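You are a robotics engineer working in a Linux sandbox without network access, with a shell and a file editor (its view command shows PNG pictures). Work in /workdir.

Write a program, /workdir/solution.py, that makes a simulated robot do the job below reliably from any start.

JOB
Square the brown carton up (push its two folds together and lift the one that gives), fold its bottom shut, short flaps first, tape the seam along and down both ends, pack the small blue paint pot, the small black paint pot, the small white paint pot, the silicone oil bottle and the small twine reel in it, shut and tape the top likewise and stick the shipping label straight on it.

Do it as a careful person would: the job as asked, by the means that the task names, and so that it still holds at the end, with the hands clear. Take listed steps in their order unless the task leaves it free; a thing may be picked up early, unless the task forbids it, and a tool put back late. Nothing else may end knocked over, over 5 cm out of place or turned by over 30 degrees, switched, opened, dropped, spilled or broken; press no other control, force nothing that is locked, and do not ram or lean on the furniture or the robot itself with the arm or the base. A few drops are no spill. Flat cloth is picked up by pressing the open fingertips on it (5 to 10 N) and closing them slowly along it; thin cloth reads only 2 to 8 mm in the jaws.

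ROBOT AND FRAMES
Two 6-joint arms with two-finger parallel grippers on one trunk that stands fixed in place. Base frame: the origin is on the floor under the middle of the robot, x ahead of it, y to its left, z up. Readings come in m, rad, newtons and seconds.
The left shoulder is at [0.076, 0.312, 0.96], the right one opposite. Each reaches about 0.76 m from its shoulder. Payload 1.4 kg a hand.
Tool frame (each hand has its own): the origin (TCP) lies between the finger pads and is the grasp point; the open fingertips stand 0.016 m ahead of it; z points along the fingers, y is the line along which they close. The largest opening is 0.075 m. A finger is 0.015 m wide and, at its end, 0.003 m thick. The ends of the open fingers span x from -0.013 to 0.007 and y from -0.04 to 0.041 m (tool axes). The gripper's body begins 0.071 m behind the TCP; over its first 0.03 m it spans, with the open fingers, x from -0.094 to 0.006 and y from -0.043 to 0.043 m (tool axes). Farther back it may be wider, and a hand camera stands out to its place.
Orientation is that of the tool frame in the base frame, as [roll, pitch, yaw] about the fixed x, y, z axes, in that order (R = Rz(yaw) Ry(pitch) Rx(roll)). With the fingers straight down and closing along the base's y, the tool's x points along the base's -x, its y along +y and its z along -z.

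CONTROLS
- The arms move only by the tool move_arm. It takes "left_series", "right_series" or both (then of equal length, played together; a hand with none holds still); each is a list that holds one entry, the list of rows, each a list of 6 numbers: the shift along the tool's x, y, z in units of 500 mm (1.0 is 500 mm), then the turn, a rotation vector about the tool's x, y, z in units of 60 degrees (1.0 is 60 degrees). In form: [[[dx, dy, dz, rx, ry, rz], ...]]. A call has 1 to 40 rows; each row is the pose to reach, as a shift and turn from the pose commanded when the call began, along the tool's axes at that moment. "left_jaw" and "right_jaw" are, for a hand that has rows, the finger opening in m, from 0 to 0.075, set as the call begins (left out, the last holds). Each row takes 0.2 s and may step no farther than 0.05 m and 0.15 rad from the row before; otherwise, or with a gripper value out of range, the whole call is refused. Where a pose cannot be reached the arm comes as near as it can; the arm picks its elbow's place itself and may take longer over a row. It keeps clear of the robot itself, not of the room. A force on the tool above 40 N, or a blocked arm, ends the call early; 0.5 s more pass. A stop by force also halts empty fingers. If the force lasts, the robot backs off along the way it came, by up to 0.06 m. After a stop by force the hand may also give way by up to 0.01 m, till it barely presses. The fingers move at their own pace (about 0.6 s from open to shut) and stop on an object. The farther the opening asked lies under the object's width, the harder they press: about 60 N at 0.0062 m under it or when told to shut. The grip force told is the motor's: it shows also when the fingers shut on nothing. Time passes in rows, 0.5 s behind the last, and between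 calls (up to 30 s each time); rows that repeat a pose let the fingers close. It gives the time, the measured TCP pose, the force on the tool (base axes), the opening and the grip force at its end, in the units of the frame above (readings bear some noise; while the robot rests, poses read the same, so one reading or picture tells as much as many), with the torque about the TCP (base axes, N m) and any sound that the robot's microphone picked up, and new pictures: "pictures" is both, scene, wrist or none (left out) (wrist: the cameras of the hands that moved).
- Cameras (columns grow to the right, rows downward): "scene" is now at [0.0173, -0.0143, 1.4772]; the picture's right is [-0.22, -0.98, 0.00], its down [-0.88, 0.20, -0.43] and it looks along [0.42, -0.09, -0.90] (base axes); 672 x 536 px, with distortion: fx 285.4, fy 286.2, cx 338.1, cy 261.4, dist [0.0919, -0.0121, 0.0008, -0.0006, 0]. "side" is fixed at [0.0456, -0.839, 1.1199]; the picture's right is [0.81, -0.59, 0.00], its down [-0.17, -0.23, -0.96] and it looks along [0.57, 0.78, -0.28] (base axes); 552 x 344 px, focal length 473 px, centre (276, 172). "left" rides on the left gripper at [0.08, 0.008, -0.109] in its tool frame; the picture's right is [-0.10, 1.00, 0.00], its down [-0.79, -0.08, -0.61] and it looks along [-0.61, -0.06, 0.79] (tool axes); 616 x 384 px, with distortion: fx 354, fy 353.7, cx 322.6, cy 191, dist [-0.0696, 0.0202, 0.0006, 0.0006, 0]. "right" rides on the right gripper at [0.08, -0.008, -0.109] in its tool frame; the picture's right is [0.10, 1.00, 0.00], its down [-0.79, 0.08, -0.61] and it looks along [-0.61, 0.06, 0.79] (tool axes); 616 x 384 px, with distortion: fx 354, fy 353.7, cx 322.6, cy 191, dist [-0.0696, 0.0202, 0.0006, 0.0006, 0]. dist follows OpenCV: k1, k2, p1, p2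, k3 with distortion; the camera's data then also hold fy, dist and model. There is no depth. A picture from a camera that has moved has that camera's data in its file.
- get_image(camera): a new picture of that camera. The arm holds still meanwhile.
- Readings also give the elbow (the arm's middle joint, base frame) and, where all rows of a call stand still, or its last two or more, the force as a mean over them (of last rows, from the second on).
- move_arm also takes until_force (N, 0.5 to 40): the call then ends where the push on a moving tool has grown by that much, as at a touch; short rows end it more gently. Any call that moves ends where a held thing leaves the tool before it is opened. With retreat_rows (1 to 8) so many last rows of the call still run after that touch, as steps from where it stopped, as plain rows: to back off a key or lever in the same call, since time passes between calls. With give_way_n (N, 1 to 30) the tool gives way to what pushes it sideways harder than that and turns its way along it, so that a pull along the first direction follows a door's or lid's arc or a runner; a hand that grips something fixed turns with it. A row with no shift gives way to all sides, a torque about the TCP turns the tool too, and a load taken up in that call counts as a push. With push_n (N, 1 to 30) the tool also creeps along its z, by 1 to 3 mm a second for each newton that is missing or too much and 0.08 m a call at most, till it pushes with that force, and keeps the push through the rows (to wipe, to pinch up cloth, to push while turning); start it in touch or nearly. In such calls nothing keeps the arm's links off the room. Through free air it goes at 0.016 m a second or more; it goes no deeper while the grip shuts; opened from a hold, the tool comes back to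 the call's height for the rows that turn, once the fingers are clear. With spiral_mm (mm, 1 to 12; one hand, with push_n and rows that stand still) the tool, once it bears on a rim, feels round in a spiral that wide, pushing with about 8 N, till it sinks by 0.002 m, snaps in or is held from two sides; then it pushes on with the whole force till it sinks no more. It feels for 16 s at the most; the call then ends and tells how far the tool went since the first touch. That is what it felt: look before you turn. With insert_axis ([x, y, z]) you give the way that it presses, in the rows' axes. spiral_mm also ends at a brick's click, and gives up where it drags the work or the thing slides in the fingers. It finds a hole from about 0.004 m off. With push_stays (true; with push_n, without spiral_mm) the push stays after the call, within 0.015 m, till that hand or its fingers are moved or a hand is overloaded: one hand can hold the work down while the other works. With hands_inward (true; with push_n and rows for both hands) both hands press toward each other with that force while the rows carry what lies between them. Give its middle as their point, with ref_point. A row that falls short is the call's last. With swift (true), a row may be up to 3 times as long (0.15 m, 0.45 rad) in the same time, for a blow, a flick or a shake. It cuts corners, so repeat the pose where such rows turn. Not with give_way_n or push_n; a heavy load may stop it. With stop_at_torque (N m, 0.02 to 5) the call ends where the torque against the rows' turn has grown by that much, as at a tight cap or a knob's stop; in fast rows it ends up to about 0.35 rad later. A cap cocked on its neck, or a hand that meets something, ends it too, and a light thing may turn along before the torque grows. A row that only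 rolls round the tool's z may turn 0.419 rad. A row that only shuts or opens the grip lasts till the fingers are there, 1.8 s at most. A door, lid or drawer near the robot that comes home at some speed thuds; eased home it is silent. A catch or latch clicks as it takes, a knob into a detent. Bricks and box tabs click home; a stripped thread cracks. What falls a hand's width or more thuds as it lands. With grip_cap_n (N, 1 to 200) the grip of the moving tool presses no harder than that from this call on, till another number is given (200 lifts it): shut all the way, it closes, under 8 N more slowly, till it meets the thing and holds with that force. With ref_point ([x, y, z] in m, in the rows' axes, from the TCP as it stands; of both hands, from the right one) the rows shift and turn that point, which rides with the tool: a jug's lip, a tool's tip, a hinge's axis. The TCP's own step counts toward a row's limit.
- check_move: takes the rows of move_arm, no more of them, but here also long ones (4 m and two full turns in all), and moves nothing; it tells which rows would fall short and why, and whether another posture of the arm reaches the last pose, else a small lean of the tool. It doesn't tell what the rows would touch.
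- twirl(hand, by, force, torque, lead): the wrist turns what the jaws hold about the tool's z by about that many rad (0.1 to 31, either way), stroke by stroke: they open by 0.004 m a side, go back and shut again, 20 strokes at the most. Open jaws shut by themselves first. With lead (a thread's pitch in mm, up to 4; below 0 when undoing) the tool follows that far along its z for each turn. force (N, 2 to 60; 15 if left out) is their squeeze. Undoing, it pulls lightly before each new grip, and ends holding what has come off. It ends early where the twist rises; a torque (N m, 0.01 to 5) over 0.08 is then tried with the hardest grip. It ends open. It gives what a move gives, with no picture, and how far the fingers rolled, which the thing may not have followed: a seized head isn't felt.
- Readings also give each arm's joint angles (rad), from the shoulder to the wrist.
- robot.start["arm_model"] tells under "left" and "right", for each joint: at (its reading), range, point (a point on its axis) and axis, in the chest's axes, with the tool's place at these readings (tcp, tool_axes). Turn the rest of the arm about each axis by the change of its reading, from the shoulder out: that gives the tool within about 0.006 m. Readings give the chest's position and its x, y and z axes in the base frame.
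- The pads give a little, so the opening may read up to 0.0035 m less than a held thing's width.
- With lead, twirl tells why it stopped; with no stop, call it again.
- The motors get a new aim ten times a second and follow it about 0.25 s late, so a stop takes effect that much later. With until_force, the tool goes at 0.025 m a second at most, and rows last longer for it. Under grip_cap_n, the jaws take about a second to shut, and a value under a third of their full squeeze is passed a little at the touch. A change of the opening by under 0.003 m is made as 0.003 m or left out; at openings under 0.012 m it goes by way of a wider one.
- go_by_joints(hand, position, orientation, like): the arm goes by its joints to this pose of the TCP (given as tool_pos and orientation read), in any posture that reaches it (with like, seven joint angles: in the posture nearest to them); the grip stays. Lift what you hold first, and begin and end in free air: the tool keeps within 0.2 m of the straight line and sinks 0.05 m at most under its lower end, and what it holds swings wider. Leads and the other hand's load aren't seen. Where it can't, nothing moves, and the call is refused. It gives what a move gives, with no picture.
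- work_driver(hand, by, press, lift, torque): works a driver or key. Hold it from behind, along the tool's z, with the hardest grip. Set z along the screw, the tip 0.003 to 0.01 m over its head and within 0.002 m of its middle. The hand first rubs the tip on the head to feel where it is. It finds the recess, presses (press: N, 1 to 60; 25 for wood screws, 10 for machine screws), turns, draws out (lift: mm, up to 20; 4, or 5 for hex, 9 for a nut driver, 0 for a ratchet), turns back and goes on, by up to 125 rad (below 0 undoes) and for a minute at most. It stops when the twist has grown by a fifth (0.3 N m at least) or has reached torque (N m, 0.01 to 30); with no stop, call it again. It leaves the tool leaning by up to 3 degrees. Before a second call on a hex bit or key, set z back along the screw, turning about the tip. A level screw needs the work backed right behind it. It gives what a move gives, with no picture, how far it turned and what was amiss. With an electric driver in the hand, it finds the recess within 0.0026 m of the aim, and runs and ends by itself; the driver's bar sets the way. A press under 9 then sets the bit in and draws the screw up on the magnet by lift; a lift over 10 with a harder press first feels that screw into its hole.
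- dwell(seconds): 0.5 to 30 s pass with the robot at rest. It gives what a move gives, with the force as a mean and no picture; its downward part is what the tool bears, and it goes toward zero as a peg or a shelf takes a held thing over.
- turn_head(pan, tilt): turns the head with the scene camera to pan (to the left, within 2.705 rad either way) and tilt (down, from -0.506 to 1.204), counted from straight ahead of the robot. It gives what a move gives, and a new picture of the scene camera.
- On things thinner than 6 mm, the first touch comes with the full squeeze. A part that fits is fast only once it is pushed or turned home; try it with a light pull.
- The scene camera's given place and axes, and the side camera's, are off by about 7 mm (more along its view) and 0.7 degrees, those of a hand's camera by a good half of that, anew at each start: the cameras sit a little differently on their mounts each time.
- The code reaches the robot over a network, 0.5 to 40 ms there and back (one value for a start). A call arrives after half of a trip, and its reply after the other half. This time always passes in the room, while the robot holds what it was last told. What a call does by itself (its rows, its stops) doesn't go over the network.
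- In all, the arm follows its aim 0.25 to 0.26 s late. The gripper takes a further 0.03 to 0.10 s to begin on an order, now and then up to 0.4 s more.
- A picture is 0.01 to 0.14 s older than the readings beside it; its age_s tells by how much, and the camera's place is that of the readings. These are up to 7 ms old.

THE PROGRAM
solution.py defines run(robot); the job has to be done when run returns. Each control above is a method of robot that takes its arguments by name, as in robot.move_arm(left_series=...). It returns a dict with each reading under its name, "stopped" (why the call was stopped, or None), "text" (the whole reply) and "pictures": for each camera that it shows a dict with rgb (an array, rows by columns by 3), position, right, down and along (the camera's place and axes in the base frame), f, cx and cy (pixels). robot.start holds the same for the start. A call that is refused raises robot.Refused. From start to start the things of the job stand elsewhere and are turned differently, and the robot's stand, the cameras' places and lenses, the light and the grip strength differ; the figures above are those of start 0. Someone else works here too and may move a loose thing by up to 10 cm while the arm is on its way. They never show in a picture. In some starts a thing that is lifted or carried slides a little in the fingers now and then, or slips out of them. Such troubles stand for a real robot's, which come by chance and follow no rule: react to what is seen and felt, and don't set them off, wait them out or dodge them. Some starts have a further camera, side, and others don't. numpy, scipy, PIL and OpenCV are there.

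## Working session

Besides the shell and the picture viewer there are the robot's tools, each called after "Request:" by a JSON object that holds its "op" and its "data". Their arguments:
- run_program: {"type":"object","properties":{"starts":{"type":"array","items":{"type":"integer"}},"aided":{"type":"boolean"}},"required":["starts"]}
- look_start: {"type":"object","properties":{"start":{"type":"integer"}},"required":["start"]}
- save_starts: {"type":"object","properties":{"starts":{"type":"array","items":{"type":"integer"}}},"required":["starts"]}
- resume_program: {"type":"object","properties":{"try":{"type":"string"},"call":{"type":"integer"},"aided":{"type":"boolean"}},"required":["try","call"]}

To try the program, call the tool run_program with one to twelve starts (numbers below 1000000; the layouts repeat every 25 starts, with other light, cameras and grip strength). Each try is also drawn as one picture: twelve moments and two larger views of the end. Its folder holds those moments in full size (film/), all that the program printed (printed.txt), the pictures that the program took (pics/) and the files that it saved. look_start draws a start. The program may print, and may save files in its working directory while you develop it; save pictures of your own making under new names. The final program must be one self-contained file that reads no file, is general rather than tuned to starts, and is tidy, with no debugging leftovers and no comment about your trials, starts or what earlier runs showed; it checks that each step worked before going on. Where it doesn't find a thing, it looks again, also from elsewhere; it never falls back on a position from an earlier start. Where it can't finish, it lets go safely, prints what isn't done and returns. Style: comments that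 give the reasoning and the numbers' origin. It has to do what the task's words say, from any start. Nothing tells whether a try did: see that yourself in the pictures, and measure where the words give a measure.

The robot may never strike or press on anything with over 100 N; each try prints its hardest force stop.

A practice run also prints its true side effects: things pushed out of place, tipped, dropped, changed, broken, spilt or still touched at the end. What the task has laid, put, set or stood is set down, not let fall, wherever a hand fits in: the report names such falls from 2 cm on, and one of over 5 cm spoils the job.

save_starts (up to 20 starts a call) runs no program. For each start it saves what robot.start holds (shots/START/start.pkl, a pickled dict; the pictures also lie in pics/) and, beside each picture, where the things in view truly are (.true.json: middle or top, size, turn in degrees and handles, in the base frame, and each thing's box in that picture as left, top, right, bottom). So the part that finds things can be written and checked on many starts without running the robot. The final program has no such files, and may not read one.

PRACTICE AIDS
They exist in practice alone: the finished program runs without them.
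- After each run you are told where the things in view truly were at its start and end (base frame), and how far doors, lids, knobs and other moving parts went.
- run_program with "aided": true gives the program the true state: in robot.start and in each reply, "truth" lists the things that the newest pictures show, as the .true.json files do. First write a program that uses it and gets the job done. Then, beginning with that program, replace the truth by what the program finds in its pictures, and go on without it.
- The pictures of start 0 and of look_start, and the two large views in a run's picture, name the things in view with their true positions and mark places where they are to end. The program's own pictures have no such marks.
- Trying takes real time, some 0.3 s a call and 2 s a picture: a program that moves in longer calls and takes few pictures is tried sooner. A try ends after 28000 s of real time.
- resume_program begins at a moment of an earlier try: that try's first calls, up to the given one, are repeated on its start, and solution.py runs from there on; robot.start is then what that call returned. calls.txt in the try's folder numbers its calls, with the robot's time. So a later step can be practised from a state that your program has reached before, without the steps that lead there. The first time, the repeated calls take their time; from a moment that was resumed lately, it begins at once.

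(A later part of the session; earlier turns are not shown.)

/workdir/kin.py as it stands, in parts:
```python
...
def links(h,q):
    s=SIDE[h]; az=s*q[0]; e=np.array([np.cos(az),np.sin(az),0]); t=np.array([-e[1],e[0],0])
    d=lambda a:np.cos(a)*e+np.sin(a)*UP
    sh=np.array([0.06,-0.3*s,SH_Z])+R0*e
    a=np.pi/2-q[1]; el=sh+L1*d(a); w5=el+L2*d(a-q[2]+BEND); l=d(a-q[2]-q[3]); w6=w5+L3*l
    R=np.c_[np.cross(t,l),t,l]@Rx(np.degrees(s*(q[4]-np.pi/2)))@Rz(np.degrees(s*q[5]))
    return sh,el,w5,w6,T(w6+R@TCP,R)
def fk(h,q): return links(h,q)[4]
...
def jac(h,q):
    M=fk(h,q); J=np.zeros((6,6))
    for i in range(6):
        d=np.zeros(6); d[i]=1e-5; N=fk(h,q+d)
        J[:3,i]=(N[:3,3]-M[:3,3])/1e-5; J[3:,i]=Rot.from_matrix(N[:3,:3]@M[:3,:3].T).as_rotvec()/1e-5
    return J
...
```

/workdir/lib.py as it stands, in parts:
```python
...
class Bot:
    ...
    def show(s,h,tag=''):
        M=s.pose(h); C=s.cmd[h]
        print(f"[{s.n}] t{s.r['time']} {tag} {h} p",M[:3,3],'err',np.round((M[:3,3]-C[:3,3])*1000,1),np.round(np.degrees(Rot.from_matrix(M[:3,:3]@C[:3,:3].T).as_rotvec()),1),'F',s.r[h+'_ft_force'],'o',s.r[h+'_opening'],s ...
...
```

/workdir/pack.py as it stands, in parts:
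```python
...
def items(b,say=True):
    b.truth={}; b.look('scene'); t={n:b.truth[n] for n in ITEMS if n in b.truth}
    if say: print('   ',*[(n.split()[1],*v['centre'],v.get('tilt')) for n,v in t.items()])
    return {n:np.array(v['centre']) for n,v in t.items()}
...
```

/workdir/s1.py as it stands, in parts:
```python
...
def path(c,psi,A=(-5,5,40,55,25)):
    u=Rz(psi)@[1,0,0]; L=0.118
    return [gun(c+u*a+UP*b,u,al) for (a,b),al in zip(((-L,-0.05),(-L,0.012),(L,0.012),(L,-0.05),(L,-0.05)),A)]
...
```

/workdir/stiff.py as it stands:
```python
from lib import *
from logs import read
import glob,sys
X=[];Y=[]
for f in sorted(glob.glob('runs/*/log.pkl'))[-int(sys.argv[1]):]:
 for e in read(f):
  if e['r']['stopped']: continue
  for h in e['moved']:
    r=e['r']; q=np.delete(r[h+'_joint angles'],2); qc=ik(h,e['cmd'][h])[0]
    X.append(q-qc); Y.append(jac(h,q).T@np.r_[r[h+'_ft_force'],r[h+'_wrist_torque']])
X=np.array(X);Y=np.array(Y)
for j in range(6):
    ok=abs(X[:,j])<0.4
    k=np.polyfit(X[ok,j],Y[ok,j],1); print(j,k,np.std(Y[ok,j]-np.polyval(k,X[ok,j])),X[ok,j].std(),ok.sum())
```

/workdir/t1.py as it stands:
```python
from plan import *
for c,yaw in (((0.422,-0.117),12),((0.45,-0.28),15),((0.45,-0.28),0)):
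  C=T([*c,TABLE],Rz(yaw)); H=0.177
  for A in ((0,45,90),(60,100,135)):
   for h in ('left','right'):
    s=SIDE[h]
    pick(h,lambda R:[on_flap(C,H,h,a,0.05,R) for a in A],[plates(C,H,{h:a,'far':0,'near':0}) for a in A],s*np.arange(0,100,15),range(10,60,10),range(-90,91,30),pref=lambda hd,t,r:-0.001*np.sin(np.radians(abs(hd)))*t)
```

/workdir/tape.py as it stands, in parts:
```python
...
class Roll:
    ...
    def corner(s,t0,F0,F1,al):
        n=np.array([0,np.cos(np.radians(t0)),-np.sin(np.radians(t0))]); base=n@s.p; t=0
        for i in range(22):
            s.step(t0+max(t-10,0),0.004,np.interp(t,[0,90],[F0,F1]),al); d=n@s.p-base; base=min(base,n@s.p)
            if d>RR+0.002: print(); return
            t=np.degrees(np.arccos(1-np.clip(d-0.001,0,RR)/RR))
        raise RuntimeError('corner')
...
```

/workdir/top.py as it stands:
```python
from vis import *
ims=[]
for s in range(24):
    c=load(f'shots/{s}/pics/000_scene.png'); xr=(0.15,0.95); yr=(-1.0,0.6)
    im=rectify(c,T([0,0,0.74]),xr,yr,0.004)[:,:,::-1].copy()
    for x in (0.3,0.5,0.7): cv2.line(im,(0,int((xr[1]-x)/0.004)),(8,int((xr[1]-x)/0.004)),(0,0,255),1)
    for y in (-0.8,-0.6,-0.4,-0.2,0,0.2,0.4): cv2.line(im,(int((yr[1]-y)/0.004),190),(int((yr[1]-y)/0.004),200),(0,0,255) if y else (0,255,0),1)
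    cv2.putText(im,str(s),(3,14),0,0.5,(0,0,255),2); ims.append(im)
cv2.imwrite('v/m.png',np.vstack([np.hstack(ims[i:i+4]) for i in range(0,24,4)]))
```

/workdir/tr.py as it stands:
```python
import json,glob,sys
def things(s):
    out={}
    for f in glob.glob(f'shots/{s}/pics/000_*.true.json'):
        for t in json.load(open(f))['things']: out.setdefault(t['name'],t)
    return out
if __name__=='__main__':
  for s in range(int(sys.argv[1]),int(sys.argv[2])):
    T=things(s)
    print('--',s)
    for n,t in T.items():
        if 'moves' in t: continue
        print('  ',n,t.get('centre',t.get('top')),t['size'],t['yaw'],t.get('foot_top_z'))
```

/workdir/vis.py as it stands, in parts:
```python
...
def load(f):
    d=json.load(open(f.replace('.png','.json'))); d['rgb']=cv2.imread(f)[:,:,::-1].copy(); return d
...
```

```bash
cd /workdir; python -c "
import pickle,numpy as np
D=pickle.load(open('runs/071_start15/survey.pkl','rb'))
for k,v in D[-1]['truth'].items(): print(k,{a:b for a,b in v.items() if a not in('name','box')})
print({k:(v if k!='rgb' else v.shape) for k,v in D[5]['pic'].items()})
print([k for k in D[5]['r']])
"; cat dry.py crop.py
```

```text
brown carton {'centre': [0.475, -0.122, 0.742], 'size': [0.21, 0.101, 0.004], 'yaw': -90.0, 'tilt': 0, 'foot_top_z': [0.74, 0.743]}
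small blue paint pot {'centre': [0.383, 0.095, 0.776], 'size': [0.044, 0.044, 0.06], 'yaw': 95.0, 'tilt': 0, 'foot_top_z': [0.746, 0.806]}
brown carton inside {'top': [0.43, -0.122, 0.821], 'size': [0.198, 0.143], 'yaw': -90.0}
small black paint pot {'centre': [0.366, 0.171, 0.776], 'size': [0.044, 0.044, 0.06], 'yaw': 103.0, 'tilt': 0, 'foot_top_z': [0.746, 0.806]}
small white paint pot {'centre': [0.349, 0.247, 0.776], 'size': [0.044, 0.044, 0.06], 'yaw': 111.0, 'tilt': 0, 'foot_top_z': [0.746, 0.806]}
silicone oil bottle {'centre': [0.454, 0.144, 0.783], 'size': [0.032, 0.032, 0.074], 'yaw': 103.0, 'tilt': 0, 'foot_top_z': [0.746, 0.82]}
small twine reel {'centre': [0.434, 0.232, 0.772], 'size': [0.044, 0.044, 0.052], 'yaw': -77.0, 'tilt': 0, 'foot_top_z': [0.746, 0.798]}
shipping label {'centre': [0.589, 0.14, 0.815], 'size': [0.076, 0.114, 0.0], 'yaw': -90.0, 'tilt': 0, 'foot_top_z': [0.814, 0.816]}
brown carton left bottom flap {'centre': [0.389, -0.094, 0.748], 'handles': [[0.358, -0.119, 0.749]], 'moves': 'turns', 'axis': [0.0, -1.0, 0.03], 'pivot': [0.428, -0.094, 0.748], 'now': 0.0, 'shut_open': [90.0, 0.0]}
brown carton front bottom flap {'centre': [0.385, -0.122, 0.742], 'handles': [[0.354, -0.088, 0.742]], 'moves': 'turns', 'axis': [0.0, 1.0, 0.0], 'pivot': [0.424, -0.122, 0.742], 'now': 0.0, 'shut_open': [90.0, 0.0]}
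brown carton left wall {'centre': [0.475, -0.094, 0.748], 'moves': 'turns', 'axis': [-1.0, 0.0, 0.0], 'pivot': [0.475, -0.172, 0.749], 'now': 2.0, 'shut_open': [90.0, 0.0]}
brown carton back bottom flap {'centre': [0.385, -0.277, 0.751], 'handles': [[0.354, -0.311, 0.751]], 'moves': 'turns', 'axis': [0.0, -1.0, 0.0], 'pivot': [0.424, -0.277, 0.751], 'now': 0.0, 'shut_open': [90.0, 0.0]}
brown carton right bottom flap {'centre': [0.389, -0.305, 0.744], 'handles': [[0.358, -0.28, 0.744]], 'moves': 'turns', 'axis': [0.0, 1.0, -0.03], 'pivot': [0.428, -0.305, 0.744], 'now': -0.0, 'shut_open': [90.0, 0.0]}
brown carton back wall {'centre': [0.475, -0.277, 0.751], 'moves': 'turns', 'axis': [-1.0, 0.0, 0.0], 'pivot': [0.475, -0.382, 0.749], 'now': 178.0, 'shut_open': [90.0, 0.0]}
brown carton right wall {'centre': [0.475, -0.305, 0.744], 'moves': 'turns', 'axis': [-1.0, 0.0, 0.0], 'pivot': [0.475, -0.227, 0.743], 'now': 2.0, 'shut_open': [90.0, 0.0]}
brown carton left top flap {'centre': [0.561, -0.094, 0.748], 'handles': [[0.592, -0.094, 0.748]], 'moves': 'turns', 'axis': [0.0, 1.0, -0.03], 'pivot': [0.522, -0.094, 0.748], 'now': 0.0, 'shut_open': [90.0, 0.0]}
red tape gun {'centre': [0.506, -0.51, 0.769], 'size': [0.307, 0.125, 0.058], 'yaw': 0.0, 'tilt': 0, 'foot_top_z': [0.74, 0.798], 'handles': [[0.412, -0.527, 0.769]]}
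order board {'centre': [0.407, 0.18, 0.743], 'size': [0.22, 0.15, 0.006], 'yaw': 103.0, 'tilt': 0, 'foot_top_z': [0.74, 0.746]}
label feeder {'centre': [0.615, 0.14, 0.777], 'size': [0.12, 0.118, 0.075], 'yaw': -90.0, 'tilt': 0, 'foot_top_z': [0.74, 0.815]}
brown carton front top flap {'centre': [0.565, -0.122, 0.742], 'handles': [[0.596, -0.122, 0.742]], 'moves': 'turns', 'axis': [0.0, -1.0, 0.0], 'pivot': [0.526, -0.122, 0.742], 'now': 0.0, 'shut_open': [90.0, 0.0]}
yellow towel {'centre': [0.685, 0.336, 0.762], 'corners': [[0.577, 0.343, 0.783], [0.676, 0.226, 0.763], [0.825, 0.274, 0.743], [0.7, 0.407, 0.76]], 'top_z': 0.803, 'own_corners': [[0.629, 0.38, 0.741], [0.591, 0.296, 0.768], [0.617, 0.269, 0.741], [0.825, 0.274, 0.743]], 'lies_open': 0.28}
brown carton back top flap {'centre': [0.565, -0.277, 0.751], 'handles': [[0.596, -0.277, 0.751]], 'moves': 'turns', 'axis': [0.0, 1.0, 0.0], 'pivot': [0.526, -0.277, 0.751], 'now': 0.0, 'shut_open': [90.0, 0.0]}
brown carton right top flap {'centre': [0.561, -0.305, 0.744], 'handles': [[0.592, -0.305, 0.744]], 'moves': 'turns', 'axis': [0.0, -1.0, 0.03], 'pivot': [0.522, -0.305, 0.744], 'now': -0.0, 'shut_open': [90.0, 0.0]}
{'position': array([0.342 , 0.1933, 0.9564]), 'right': array([0.2636, 0.7738, 0.576 ]), 'down': array([ 0.1894, -0.6271,  0.7556]), 'along': array([ 0.9459, -0.0902, -0.3118]), 'f': 354.0, 'cx': 322.6, 'cy': 191.0, 'fy': 353.7, 'dist': array([-0.0696,  0.0202,  0.0006,  0.0006,  0.    ]), 'model': 'radial', 'age_s': 0.092, 'rgb': (384, 616, 3)}
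['stopped', 'text', 'time', 'left_tool_pos', 'left_orientation', 'left_ft_force', 'left_wrist_torque', 'left_opening', 'left_finger_force', 'left_joint angles', 'left_elbow', 'right_tool_pos', 'right_orientation', 'right_ft_force', 'right_wrist_torque', 'right_opening', 'right_finger_force', 'right_joint angles', 'right_elbow', "left joints allow a turn about the tool's z of", 'chest position', 'chest axes', 'head pan, tilt', 'truth']
"""dry run of solution.py with ideal kinematics and a still carton: catches unreachable poses and bugs"""
import sys,glob,pickle,logs,numpy as np,builtins
import lib,plan
from kin import *
run,tm=sys.argv[1],float(sys.argv[2]); c=[float(x) for x in sys.argv[3].split(',')]
e=[e for e in logs.read(f'runs/{run}/log.pkl') if e['r']['time']<=tm][-1]
class Fake:
    class Refused(Exception): pass
    def __init__(s): s.r=dict(e['r']); s.r.pop('truth',0); s.start=s.r; s.cmd={h:e['cmd'][h] for h in SIDE}
    def move_arm(s,**a):
        s.r={k:v for k,v in s.r.items() if ' hand' not in k}; s.r['stopped']=None
        for h in SIDE:
            if h+'_series' in a:
                Ms=[s.cmd[h]@T(np.array(r[:3])*0.5,Rot.from_rotvec(np.array(r[3:])*np.pi/3).as_matrix()) for r in a[h+'_series'][0]]
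                qm=[ik(h,M) for M in Ms]; m=min(x[1] for x in qm)
                if m<0: print('!! UNREACH',h,round(m,2),min(qm,key=lambda x:x[1])[0].round(2),'line',[f.lineno for f in __import__('traceback').extract_stack() if f.filename=='solution.py'],file=sys.stderr)
                s.cmd[h]=M=Ms[-1]; s.r[h+'_tool_pos']=list(M[:3,3]); s.r[h+'_orientation']=list(Rot.from_matrix(M[:3,:3]).as_euler('xyz'))
                if h+'_jaw' in a: s.r[h+'_opening']=a[h+'_jaw']
        return s.r
    def get_image(s,camera): return dict(s.r,pictures={camera:{}})
    def turn_head(s,**a): return dict(s.r,pictures={"scene":{}})
    def dwell(s,seconds): return s.r
Cs=[T([c[i],c[i+1],0.74],Rz(c[i+2])) for i in range(0,len(c),3)]
plan.ctruth=lambda b,*a,**k: Cs.pop(0) if len(Cs)>1 else Cs[0]
import os; os.makedirs('/tmp/dry',exist_ok=True); src=open('solution.py').read(); os.chdir('/tmp/dry')
ns={}; exec(compile(src,'solution.py','exec'),ns); ns['run'](Fake()); print('dry ok',file=sys.stderr)
import cv2,glob,sys,numpy as np
# crop.py n x0 y0 x1 y1 scale [cols] [cam]
R=sorted(glob.glob('runs/*'))[-1]; n,x0,y0,x1,y1=map(int,sys.argv[1:6]); s=float(sys.argv[6]); cols=int(sys.argv[7]) if len(sys.argv)>7 else n
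F=sorted(glob.glob(R+'/pics/*%s.png'%(sys.argv[8] if len(sys.argv)>8 else 'side')),key=lambda s:int(s.split('/')[-1].split('_')[0]))[-n:]
I=[cv2.resize(cv2.imread(f)[y0:y1,x0:x1],None,fx=s,fy=s,interpolation=cv2.INTER_CUBIC) for f in F]
while len(I)%cols: I.append(I[0]*0)
cv2.imwrite('v/m.png',np.vstack([np.hstack(I[i:i+cols]) for i in range(0,len(I),cols)]))
print(open(R+'/calls.txt').read().split('\n')[-2][:30])
```

```bash
mkdir -p /workdir/src /workdir/old; cd /workdir; mv s[0-9]*.py t1.py e_*.py fit?.py stiff.py top.py tr.py old/ 2>/dev/null
cat > src/p1_arm.py <<'EOF'
"""Square up a flat carton, shut and tape its bottom, pack it, shut and tape its top and label it.

The file has four parts: geometry, the arms, the cameras, and the job.
Lengths are in m and forces in N; joint angles are in rad, all other angles in degrees.
"""
import itertools

import cv2
import numpy as np
from scipy.ndimage import map_coordinates
from scipy.optimize import least_squares
from scipy.sparse.csgraph import dijkstra
from scipy.spatial.distance import cdist
from scipy.spatial.transform import Rotation


class Trouble(Exception):
    """A step did not come off."""


# ---------------------------------------------------------------------------------------------
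# Geometry
# ---------------------------------------------------------------------------------------------

ZERO = np.zeros(3)
UP = np.array([0.0, 0.0, 1.0])
CORNERS = np.array(list(itertools.product((-1.0, 1.0), repeat=3)))
TABLE = 0.74  # height of the bench


def unit(v):
    return np.asarray(v, float) / np.linalg.norm(v)


def turn(axis, degrees):
    c, s = np.cos(np.radians(degrees)), np.sin(np.radians(degrees))
    i, j = (axis + 1) % 3, (axis + 2) % 3
    R = np.eye(3)
    R[i, i], R[i, j], R[j, i], R[j, j] = c, -s, s, c
    return R


def Rx(degrees):
    return turn(0, degrees)


def Ry(degrees):
    return turn(1, degrees)


def Rz(degrees):
    return turn(2, degrees)


def axes(z, x):
    """The rotation with this z axis whose x axis comes nearest to x."""
    z = unit(z)
    y = unit(np.cross(z, x))
    return np.c_[np.cross(y, z), y, z]


def frame(origin=ZERO, R=None):
    M = np.eye(4)
    M[:3, 3] = origin
    if R is not None:
        M[:3, :3] = R
    return M


def on_table(x, y, yaw=0.0):
    return frame([x, y, TABLE], Rz(yaw))


def inv(M):
    return frame(-M[:3, :3].T @ M[:3, 3], M[:3, :3].T)


def app(M, points):
    """Points given in the frame M, in the frame that M is given in."""
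    return np.asarray(points, float) @ M[:3, :3].T + M[:3, 3]


def moved(M, shift):
    return frame(M[:3, 3] + shift, M[:3, :3])


def twist(x):
    """The frame of a shift and a rotation vector."""
    return frame(x[:3], Rotation.from_rotvec(x[3:]).as_matrix())


def turn_between(A, B):
    return Rotation.from_matrix(A[:3, :3].T @ B[:3, :3]).as_rotvec()


def apart(A, B):
    return np.linalg.norm(A[:3, 3] - B[:3, 3])


def blend(A, B, u):
    R = A[:3, :3] @ Rotation.from_rotvec(turn_between(A, B) * u).as_matrix()
    return frame(A[:3, 3] * (1 - u) + B[:3, 3] * u, R)


def yaw_of(M):
    return np.degrees(np.arctan2(M[1, 0], M[0, 0]))


def wrapped(degrees, period=360):
    return (degrees + period / 2) % period - period / 2


class Box:
    """A cuboid round the origin of a frame."""

    def __init__(self, M, size):
        self.frame, self.half = M, np.asarray(size, float) / 2

    def corners(self):
        return app(self.frame, CORNERS * self.half)

    def distance(self, points):
        beyond = np.abs(app(inv(self.frame), points)) - self.half
        return np.linalg.norm(beyond.clip(0), axis=-1) + beyond.max(-1).clip(None, 0)


def block(foot, x, y, height):
    """A box that stands on the origin of a frame."""
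    return Box(foot @ frame(UP * height / 2), [x, y, height])


def distance(points, boxes):
    return np.min([np.ones(points.shape[:-1])] + [box.distance(points) for box in boxes], axis=0)


# ---------------------------------------------------------------------------------------------
# The arms
# ---------------------------------------------------------------------------------------------

# Links and ranges as robot.start["arm_model"] gives them, without the joint that stays locked.
SHOULDER = np.array([0.06, 0.3, 0.96])
SHOULDER_OUT, UPPER_ARM, FOREARM, FOREARM_BEND, WRIST = 0.02, 0.264, 0.25224, 0.2402, 0.074
TOOL = np.array([0.044, 0.0, 0.166])
# The elbow's range begins 0.2 rad past the stretched arm, where the arm would lose its reach.
LOW = np.array([-2.583, -1.536, FOREARM_BEND + 0.2, -1.536, 0.035, -2.059])
HIGH = np.array([3.019, 2.059, 3.054, 1.536, 3.107, 2.059])

# Each joint is a servo spring (N m/rad) with dry friction (N m). Its gear bends too (rad/N m),
# which the motor's reading does not show.
SERVO = np.array([80.0, 80.0, 80.0, 10.0, 10.0, 10.0])
FRICTION = np.array([0.32, 0.9, 0.55, 0.055, 0.05, 0.055])
GEAR = np.array([0.001, 0.001, 0.001, 0.015, 0.015, 0.015])
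GIVE = 1 / SERVO + GEAR
HAND_WEIGHT, HAND_MIDDLE = 10.0, np.array([-0.038, 0.0, -0.115])

# Places on the hand, in tool axes: the middle of the fingertips, and their camera-side corner.
TIP = np.array([-0.003, 0.0, 0.016])
HEEL = np.array([0.006, 0.0, 0.016])
# A finger is a wedge: z along it, how far its back reaches along -x, and its thickness.
FINGER = np.array([(0.016, -0.012, 0.003), (0.008, -0.017, 0.005), (0.0, -0.022, 0.007),
                   (-0.01, -0.03, 0.01), (-0.02, -0.038, 0.012), (-0.03, -0.048, 0.015),
                   (-0.04, -0.058, 0.018), (-0.05, -0.075, 0.023), (-0.058, -0.097, 0.028),
                   (-0.071, -0.097, 0.028)])
HAND_BODY = np.array(
    [(x, y, z) for x in (-0.088, -0.057, -0.025, 0.006) for y in (-0.043, 0, 0.043)
     for z in (-0.073, -0.087)]
    + [(-0.044 + 0.03 * np.cos(a), 0.03 * np.sin(a), z) for a in np.arange(8) * np.pi / 4
       for z in (-0.105, -0.125, -0.145)]
    + [(-0.095, y, -0.108) for y in (-0.015, 0.015)])
HAND_CAMERA = np.array(
    [(x, 0, -0.112) for x in (0.01, 0.035, 0.06)]
    + [(0.086 + x, y, -0.117 + z) for x, z in ((0.017, 0), (-0.017, 0), (0, 0.017), (0, -0.017))
       for y in (-0.02, 0.02)])
# Balls (x, y, z, radius) that hold the hand, and the radii of those along the links.
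HAND_BALLS = np.array([(-0.005, 0, -0.01, 0.03), (-0.04, 0, -0.07, 0.06), (-0.044, 0, -0.12, 0.045),
                       (0.03, 0, -0.112, 0.025), (0.086, 0, -0.117, 0.03)])
LINK_RADII = np.array([0.036, 0.036, 0.045, 0.035, 0.05, 0.05, 0.05, 0.05, 0.055, 0.055])
TRUNK = [Box(frame([0, 0, 0.5]), [0.316, 0.75, 0.73]), Box(frame([0, 0, 0.945]), [0.18, 0.82, 0.15]),
         Box(frame([0, 0, 1.25]), [0.14, 0.16, 0.6])]
BENCH = Box(frame([0.72, 0, TABLE - 0.1]), [1.0, 2.0, 0.2])
# About how far the hand moves for one rad of each joint.
LEVERS = np.array([0.45, 0.4, 0.35, 0.25, 0.2, 0.12])


def aim(heading, tilt, roll=0.0):
    """Fingers that lean by tilt from straight down toward a heading; roll 0: camera underneath."""
    return Rz(heading) @ Ry(-tilt) @ np.diag([-1.0, 1.0, -1.0]) @ Rz(roll)


def touching(point, R, part=TIP):
    """The tool pose that puts this part of the hand on the point."""
    return frame(point - R @ part, R)


def finger_points(opening, side):
    return np.array([(x, side * (opening / 2 + y), z) for z, back, thick in FINGER
                     for x in np.linspace(back, HEEL[0], 2 + int(-back / 0.025))
                     for y in (0, thick)])


def hand_points(opening):
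    return np.r_[finger_points(opening, 1), finger_points(opening, -1), HAND_BODY, HAND_CAMERA]


class Load:
    """What a hand carries: balls that hold it, its weight and its middle, in tool axes."""

    def __init__(self, balls=(), weight=0.0, middle=ZERO):
        self.balls, self.weight, self.middle = np.reshape(balls, (-1, 4)), weight, middle


class Posture:
    """An arm's links for rows of joint angles; side is 1 for the right arm and -1 for the left."""

    def __init__(self, side, angles):
        q = np.atleast_2d(angles)
        out = np.c_[np.cos(q[:, 0]), side * np.sin(q[:, 0]), np.zeros(len(q))]
        across = np.c_[-out[:, 1], out[:, 0], out[:, 2]]

        def link(drop):
            return np.sin(drop)[:, None] * out + np.cos(drop)[:, None] * UP

        base = np.tile(SHOULDER * [1, -side, 1], (len(q), 1))
        shoulder = base + SHOULDER_OUT * out
        elbow = shoulder + UPPER_ARM * link(q[:, 1])
        wrist = elbow + FOREARM * link(q[:, 1] + q[:, 2] - FOREARM_BEND)
        drop = q[:, 1:4].sum(1)
        ahead, under = link(drop), link(drop + np.pi / 2)
        palm = wrist + WRIST * ahead
        hand = Rotation.from_euler('XZ', side * np.c_[q[:, 4] - np.pi / 2, q[:, 5]]).as_matrix()
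        self.tools = np.tile(np.eye(4), (len(q), 1, 1))
        self.tools[:, :3, :3] = R = np.stack([under, across, ahead], 2) @ hand
        self.tools[:, :3, 3] = palm + R @ TOOL
        self.pivots = np.stack([base, shoulder, elbow, wrist, palm, palm], 1)
        self.axes = np.stack([side * UP + 0 * out, across, across, across, side * under,
                              side * R[:, :, 2]], 1)
        self.links = np.stack(
            [palm, palm - 0.05 * under, wrist, wrist - 0.04 * under + 0.03 * ahead]
            + [elbow + (wrist - elbow) * u for u in (0, 0.25, 0.5, 0.75)]
            + [shoulder + (elbow - shoulder) * u for u in (0.33, 0.66)], 1)

    def carry(self, points):
        """Points in tool axes, in the base frame."""
        return np.atleast_2d(points) @ self.tools[:, :3, :3].transpose(0, 2, 1) + self.tools[:, None, :3, 3]

    def levers(self, part):
        """How that part of the hand moves with each joint; times a force: the joints' torques."""
        return np.cross(self.axes, self.carry(part) - self.pivots)

    def sag(self):
        return GEAR * -HAND_WEIGHT * self.levers(HAND_MIDDLE)[..., 2]


def angles_for(side, tools):
    """Joint angles for tool poses; the elbow comes out stretched where they lie too far."""
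    tools = np.reshape(tools, (-1, 4, 4))
    R = tools[:, :3, :3]
    palm = tools[:, :3, 3] - R @ TOOL - SHOULDER * [1, -side, 1]
    swing = np.arctan2(palm[:, 1], palm[:, 0])
    out = np.c_[np.cos(swing), np.sin(swing), 0 * swing]
    across = np.cross(UP, out)
    drop = np.arctan2((R[:, :, 2] * out).sum(1), R[:, 2, 2]) % (2 * np.pi)
    ahead = np.sin(drop)[:, None] * out + np.cos(drop)[:, None] * UP
    wrist = palm - SHOULDER_OUT * out - WRIST * ahead
    bend = ((wrist ** 2).sum(1) - UPPER_ARM ** 2 - FOREARM ** 2) / (2 * UPPER_ARM * FOREARM)
    bend = np.arccos(bend.clip(-1, 1))
    upper = (np.arctan2((wrist * out).sum(1), wrist[:, 2])
             - np.arctan2(FOREARM * np.sin(bend), UPPER_ARM + FOREARM * np.cos(bend)))
    hand = np.stack([np.cross(across, ahead), across, ahead], 1) @ R
    return np.c_[side * swing, upper, bend + FOREARM_BEND, drop - upper - bend - FOREARM_BEND,
                 np.pi / 2 + side * np.arctan2(-hand[:, 1, 2], hand[:, 2, 2]),
                 side * np.arctan2(-hand[:, 0, 1], hand[:, 0, 0])]


def spare(angles):
    """How far the joints stay from the ends of their ranges."""
    return np.minimum(angles - LOW, HIGH - angles).min(-1)


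def find_route(start, goal, room, margin):
    """Way points in joint space along which room(angles) keeps the margin, or None.

    Near an end that has less room the margin is asked to grow only slowly. Detours come from a
    random roadmap whose edges are checked when a shortest path first uses them.
    """
    ends = np.array([start, goal])
    at_ends = np.minimum(room(ends), margin) - 0.002
    dice = np.random.default_rng(0)

    def free(Q):
        return room(Q) >= np.minimum(margin, (at_ends + 0.15 * cdist(Q * LEVERS, ends * LEVERS)).min(1))

    def open_between(a, b):
        return free(np.linspace(a, b, 2 + int(np.linalg.norm((a - b) * LEVERS) / 0.012))).all()

    if open_between(start, goal):
        return [goal]
    for spread in (0.08, 0.14, 0.2):
        Q = start + dice.uniform(-0.2, 1.2, (300, 1)).clip(0, 1) * (goal - start)
        Q += dice.normal(size=Q.shape) * dice.uniform(0.2, 1, (300, 1)) * spread / LEVERS.clip(0.3)
        Q = Q.clip(LOW + 0.08, HIGH - 0.08)
        Q = np.r_[ends, Q[free(Q)][:120]]
        lengths, checked = cdist(Q * LEVERS, Q * LEVERS) ** 1.3, set()
        for _ in range(400):
            cost, onward = dijkstra(lengths, indices=1, return_predecessors=True)
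            if np.isinf(cost[0]):
                break
            way = [0]
            while way[-1] != 1:
                way.append(onward[way[-1]])
            for i, j in zip(way, way[1:]):
                if (i, j) not in checked and not open_between(Q[i], Q[j]):
                    lengths[i, j] = lengths[j, i] = 0
                    break
                checked.add((i, j))
            else:
                return list(Q[way[1:]])
    return None


class Arm:
    """One arm. Poses given to it and read from it are true ones, angles are the motors'."""

    def __init__(self, rig, name):
        self.rig, self.name, self.side = rig, name, 1 if name == 'right' else -1
        self.zero = np.zeros(6)  # true minus read joint angles, from the calibration
        self.load = Load()
        self.read(rig.robot.start)
        self.sent = self.reading

    def read(self, reply):
        R = Rotation.from_euler('xyz', reply[self.name + '_orientation']).as_matrix()
        self.reading = frame(reply[self.name + '_tool_pos'], R)
        self.opening = reply[self.name + '_opening']

    @property
    def other(self):
        return self.rig.left if self.side > 0 else self.rig.right

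    @property
    def ordered(self):
        return angles_for(self.side, self.sent)[0]

    @property
    def angles(self):
        """The motors' angles, less what the servos' pull bends the gears."""
        read = angles_for(self.side, self.reading)[0]
        return read - GEAR * SERVO * (self.ordered - read)

    @property
    def pose(self):
        return self.posture(self.angles).tools[0]

    def posture(self, angles):
        return Posture(self.side, angles + self.zero + Posture(self.side, angles + self.zero).sag())

    def solve(self, poses):
        true = angles_for(self.side, poses)
        return true - self.zero - Posture(self.side, true).sag()

    def heading(self, point):
        """The direction from the shoulder to a point."""
        return np.degrees(np.arctan2(point[1] + self.side * SHOULDER[1], point[0] - SHOULDER[0]))

    def give(self, angles, push=ZERO, part=TIP):
        """How far the joints give under the load and when the part pushes with that force."""
        at = Posture(self.side, angles)
        return GIVE * (at.levers(part)[0] @ push + at.levers(self.load.middle)[0, :, 2] * self.load.weight)

    def target(self, pose, push=ZERO, part=TIP, lag=0.0):
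        """The angles to order for a pose. Out of range the part keeps its place and the hand leans."""
        q = self.solve(pose)[0]
        ahead = lag + self.give(q.clip(LOW, HIGH), push, part)
        low, high = LOW + 0.03 - ahead.clip(None, 0), HIGH - 0.03 - ahead.clip(0)
        if ((q < low) | (q > high)).any():
            def miss(angles):
                tool = self.posture(angles).tools[0]
                return np.r_[app(tool, part) - app(pose, part), 0.02 * turn_between(pose, tool)]

            best = least_squares(miss, q.clip(low + 0.01, high - 0.01), bounds=(low, high), gtol=1e-9)
            if np.linalg.norm(best.fun) > 0.015:
                raise Trouble(f'the {self.name} hand cannot reach {pose[:3, 3].round(2)}')
            q = best.x
        return q + ahead

    def lag(self, cap):
        """How far the joints trail the order, scaled down to what a force of cap newtons would do."""
        q = self.angles
        lag = self.ordered - q - self.give(q)
        force = np.linalg.lstsq(Posture(self.side, q).levers(TIP)[0] * GIVE[:, None], lag, rcond=None)[0]
        return lag * min(1.0, cap / (np.linalg.norm(force) + 1e-6))

    def balls(self):
        """Balls that hold the arm as it stands, with its load."""
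        at, hand = self.posture(self.angles), np.r_[HAND_BALLS, self.load.balls]
        return np.c_[np.r_[at.carry(hand[:, :3])[0], at.links[0]], np.r_[hand[:, 3], LINK_RADII]]

    def room(self, angles, boxes, opening=0.0, balls=None, behind=0.02):
        """For each row of angles the least distance from the boxes, the balls and the trunk.

        Only the parts of the fingers count whose z lies under behind.
        """
        at, hand = Posture(self.side, angles + self.zero), hand_points(opening)
        hand = np.r_[np.c_[hand, np.zeros(len(hand))][hand[:, 2] < behind], self.load.balls]
        points = np.concatenate([at.carry(hand[:, :3]), at.links], 1)
        gaps = distance(points, boxes)
        if balls is not None:
            between = cdist(points.reshape(-1, 3), balls[:, :3]) - balls[:, 3]
            gaps = np.minimum(gaps, between.min(1).reshape(gaps.shape))
        # The last five balls lie on the upper arm and the elbow, which belong next to the trunk.
        gaps[:, :-5] = np.minimum(gaps[:, :-5], distance(points[:, :-5], TRUNK))
        return (gaps - np.r_[hand[:, 3], LINK_RADII]).min(1)

    def merit(self, poses, boxes=(), opening=0.0, behind=0.02):
        """How well the arm can take all these poses: 0.2 for joints to spare, 0.2 for 2 cm of room."""
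        q = self.solve(poses)
        joints = min(spare(q).min(), 0.2)
        if joints < -0.1:
            return joints - 1
        return joints + 10 * min(self.room(q, boxes, opening, behind=behind).min(), 0.02)

    def go(self, *poses, push=ZERO, part=TIP, **options):
        """Move along straight lines through the poses."""
        last, way = self.pose, []
        for pose in poses:
            pieces = 1 + int(apart(last, pose) / 0.04)
            way += [self.target(blend(last, pose, (i + 1) / pieces), push, part) for i in range(pieces)]
            last = pose
        self.rig.play({self: way}, **options)

    def lead(self, poses, cap=8.0, part=TIP, jaw=None, step=0.02):
        """Bring the hand to each pose in turn, ordering it ahead by what it trails (up to cap N)."""
        for pose in poses:
            self.rig.play({self: [self.target(pose, ZERO, part, self.lag(cap))]}, step, jaw)

    def travel(self, pose, boxes, jaw=None, margin=0.02):
        """Move to a pose through free air, round the boxes and the other arm."""
        opening, balls = max(self.opening, jaw or 0.0), self.other.balls()
        goal = self.target(pose)
        way = find_route(self.angles.clip(LOW, HIGH), goal - self.give(goal),
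                         lambda Q: self.room(Q, [BENCH, *boxes], opening, balls), margin)
        if way is None:
            raise Trouble(f'the {self.name} arm finds no way to {pose[:3, 3].round(2)}')
        self.rig.play({self: [q + self.give(q) for q in way]}, 0.045, jaw)

    def grip(self, jaw, force=None):
        """Set the fingers and wait for them; a force caps this and all later grips."""
        cap = {} if force is None else {'grip_cap_n': force}
        self.rig.play({self: [self.ordered] * 4}, jaw=jaw, **cap)
        return self.opening


class Rig:
    """The robot: its two arms, and the calls that move them."""

    def __init__(self, robot):
        self.robot = robot
        self.left, self.right = Arm(self, 'left'), Arm(self, 'right')
        self.arms = self.left, self.right
        self.heard = ''

    def call(self, control, **arguments):
        try:
            reply = getattr(self.robot, control)(**arguments)
        except self.robot.Refused as why:
            raise Trouble(f'{control} was refused: {why}') from why
        if 'left_tool_pos' in reply:
            for arm in self.arms:
                arm.read(reply)
        self.heard += str(reply.get('heard') or '')
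        return reply

    def play(self, ways, step=0.03, jaw=None, **options):
        """Move arms through equally many way points (angles), in rows of at most step metres."""
        rows = {arm: [] for arm in ways}
        last = {arm: arm.ordered for arm in ways}
        for points in zip(*ways.values()):
            goals = {arm: q.clip(LOW + 0.005, HIGH - 0.005) for arm, q in zip(ways, points)}
            count = 1
            for arm, goal in goals.items():
                tools = Posture(arm.side, np.linspace(last[arm], goal, 11)).tools
                for A, B in zip(tools, tools[1:]):
                    # A row may turn 0.15 rad; short rows turn less in proportion.
                    turned = np.linalg.norm(turn_between(A, B)) / min(0.135, 6 * step)
                    count = max(count, int(np.ceil(10 * max(apart(A, B) / step, turned))))
            for arm, goal in goals.items():
                rows[arm] += list(Posture(arm.side, np.linspace(last[arm], goal, count + 1)[1:]).tools)
            last = goals
        for first in range(0, len(rows[arm]), 40):
            self.send({arm: tools[first:first + 40] for arm, tools in rows.items()}, jaw, options)

    def send(self, rows, jaw, options):
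        arguments = dict(options)
        for arm, tools in rows.items():
            arguments[arm.name + '_series'] = [[
                np.r_[app(inv(arm.sent), M[:3, 3]) / 0.5, turn_between(arm.sent, M) / (np.pi / 3)].tolist()
                for M in tools]]
            if jaw is not None:
                arguments[arm.name + '_jaw'] = float(jaw)
        reply = self.call('move_arm', **arguments)
        for arm, tools in rows.items():
            # After a stop or a row that fell short, the next rows count from where the hand is.
            short = reply['stopped'] or any(key.startswith(arm.name + ' hand') for key in reply)
            arm.sent = arm.reading if short else tools[-1]
        if reply['stopped']:
            raise Trouble(f'a move was stopped: {reply["stopped"]}')

    def lead(self, pairs, cap=6.0, step=0.02):
        """Arm.lead for both hands at once, through pairs of poses (left, right)."""
        for pair in pairs:
            self.play({arm: [arm.target(pose, lag=arm.lag(cap))] for arm, pose in zip(self.arms, pair)}, step)
EOF
cat > /tmp/t.py <<'EOF'
import sys,time; sys.path[:0]=['/workdir','/workdir/src']
import kin,numpy as np,pickle
from p1_arm import *
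rng=np.random.default_rng(0)
for h,s in (('left',-1),('right',1)):
    Q=rng.uniform([-1,-.3,.6,-1.2,.4,-1.9],[1,1,2.2,1.2,2.7,1.9],(300,6)); Q=Q[(Q[:,1:4].sum(1)>0.3)&(Q[:,1:4].sum(1)<4)]
    P=Posture(s,Q); print(max(abs(P.tools[i]-kin.fk(h,q)).max() for i,q in enumerate(Q)), np.percentile(abs(angles_for(s,P.tools)-Q).max(1),[50,95,100]), abs(P.levers(ZERO)[0].T-kin.jac(h,Q[0])[:3]).max())
class R: start=pickle.load(open('/workdir/shots/15/start.pkl','rb'))
r=Rig(R); a=r.right; print(a.pose,a.angles,R.start['right_joint angles'])
for p in ([0.55,-0.2,0.95],[0.45,-0.2,0.9],[0.7,-0.2,0.9]):
    t=time.time(); q=a.target(touching(np.array(p),aim(0,0))); M=a.posture(q).tools[0]; print(time.time()-t,app(M,TIP),np.degrees(np.arccos(-M[2,2])),spare(q))
EOF
python /tmp/t.py
```

```text
6.661338147750939e-16 [5.55111512e-16 2.00395256e-15 4.32986980e-15] 2.249135582006734e-06
6.938893903907228e-16 [6.38378239e-16 1.88737914e-15 3.44169138e-15] 2.846439448311866e-06
[[-0.99989639 -0.01252676 -0.00709204  0.30835039]
 [-0.01258737  0.99988408  0.00856661 -0.12375388]
 [ 0.0069839   0.00865499 -0.99993816  0.97943176]
 [ 0.          0.          0.          1.        ]] [0.53857385 0.26461416 1.52281261 1.35093988 1.55926452 0.52601719] [0.539, 0.265, 0.0, 1.52, 1.353, 1.559, 0.527]
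0.028889894485473633 [ 0.54960773 -0.20007291  0.94978058] 15.66023515423258 0.030000000000000082
0.0007970333099365234 [ 0.4499713  -0.200007    0.90000305] 0.006560427201162525 0.2273204597866536
0.03042912483215332 [ 0.69891599 -0.20015837  0.89964417] 41.40887804979707 0.030000000000000082
```

```bash
cd /workdir; cat > /tmp/t.py <<'EOF'
import sys,time; sys.path[:0]=['/workdir','/workdir/src']
import numpy as np,pickle,logs
from p1_arm import *
np.set_printoptions(precision=3,suppress=True,linewidth=200)
for s in (15,3,18):
    L=logs.read(f'runs/071_start{s}/log.pkl'); st=pickle.load(open(f'shots/{s}/start.pkl','rb'))
    for h,sd in (('left',-1),('right',1)):
        rd=lambda r:frame(r[h+'_tool_pos'],Rotation.from_euler('xyz',r[h+'_orientation']).as_matrix())
        E=[e for e in L if h in e['moved']]; A=[];y=[]; S=rd(st)
        for e0,e in zip(E,E[1:]):
            q=angles_for(sd,rd(e['r']))[0]; qc=angles_for(sd,e['cmd'][h])[0]; dq=qc-angles_for(sd,e0['cmd'][h])[0]; g=Posture(sd,q).levers(HAND_MIDDLE)[0,:,2]*10
            W=np.array([(angles_for(sd,S@twist(d)@inv(S)@e['cmd'][h])[0]-qc)*1e4 for d in np.eye(6)*1e-4]).T
            k=abs(dq)>0.05
            A.append((np.c_[W,np.diag(np.sign(dq)/SERVO),np.diag(g/SERVO)])[k]); y.append((q-qc)[k])
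        A=np.concatenate(A); y=np.concatenate(y); w=np.ones(len(y))
        for _ in range(6): p=np.linalg.solve(A.T@(A*w[:,None])+1e-7*np.eye(18),A.T@(w*y)); e=y-A@p; w=1/(1+(e/0.003)**2)
        print(s,h,st[h+'_tool_pos'][2],st[h+'_orientation'],'off',p[:6]*1000,'\n    fr',p[6:12],'g',p[12:],'res',np.median(abs(e)).round(4))
EOF
python /tmp/t.py
```

```text
15 left 0.9793 [3.134, -0.009, 3.141] off [ 1.343  0.483  0.429  0.048 -0.524 -0.766] 
    fr [-0.377 -1.043 -0.738 -0.089 -0.078 -0.082] g [ 0.    -0.106  0.174 -0.029 -0.201  0.245] res 0.0019
15 right 0.9809 [3.13, -0.003, -3.129] off [ 0.306  0.637 -1.413  0.126 -2.006  0.379] 
    fr [-0.293 -1.27  -1.086 -0.096 -0.08  -0.091] g [ 0.    -0.141 -0.004  0.011 -0.144  0.127] res 0.0017
3 left 0.979 [3.134, -0.009, -3.138] off [ 0.559  0.005 -0.097 -0.689  0.068 -0.416] 
    fr [-0.345 -1.006 -0.758 -0.083 -0.058 -0.072] g [ 0.    -0.01  -0.013  0.011 -0.158 -0.165] res 0.0017
3 right 0.9807 [-3.136, 0.005, -3.138] off [ 1.094  0.181 -0.569  1.239  0.095 -0.883] 
    fr [-0.32  -1.102 -0.824 -0.087 -0.056 -0.071] g [ 0.    -0.082  0.03   0.016 -0.22  -0.295] res 0.0015
18 left 0.9855 [3.128, -0.002, -3.135] off [-0.106  0.269 -0.561  1.029 -2.492 -0.528] 
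    fr [-0.222 -0.976 -0.762 -0.092 -0.055 -0.087] g [ 0.    -0.034 -0.078  0.004 -0.156 -0.226] res 0.0016
18 right 0.988 [3.133, 0.0, -3.136] off [ 0.026 -0.398  0.607  0.509  0.578  0.112] 
    fr [-0.315 -0.861 -0.688 -0.066 -0.054 -0.071] g [ 0.     0.034 -0.015 -0.048 -0.128 -0.316] res 0.0017
```

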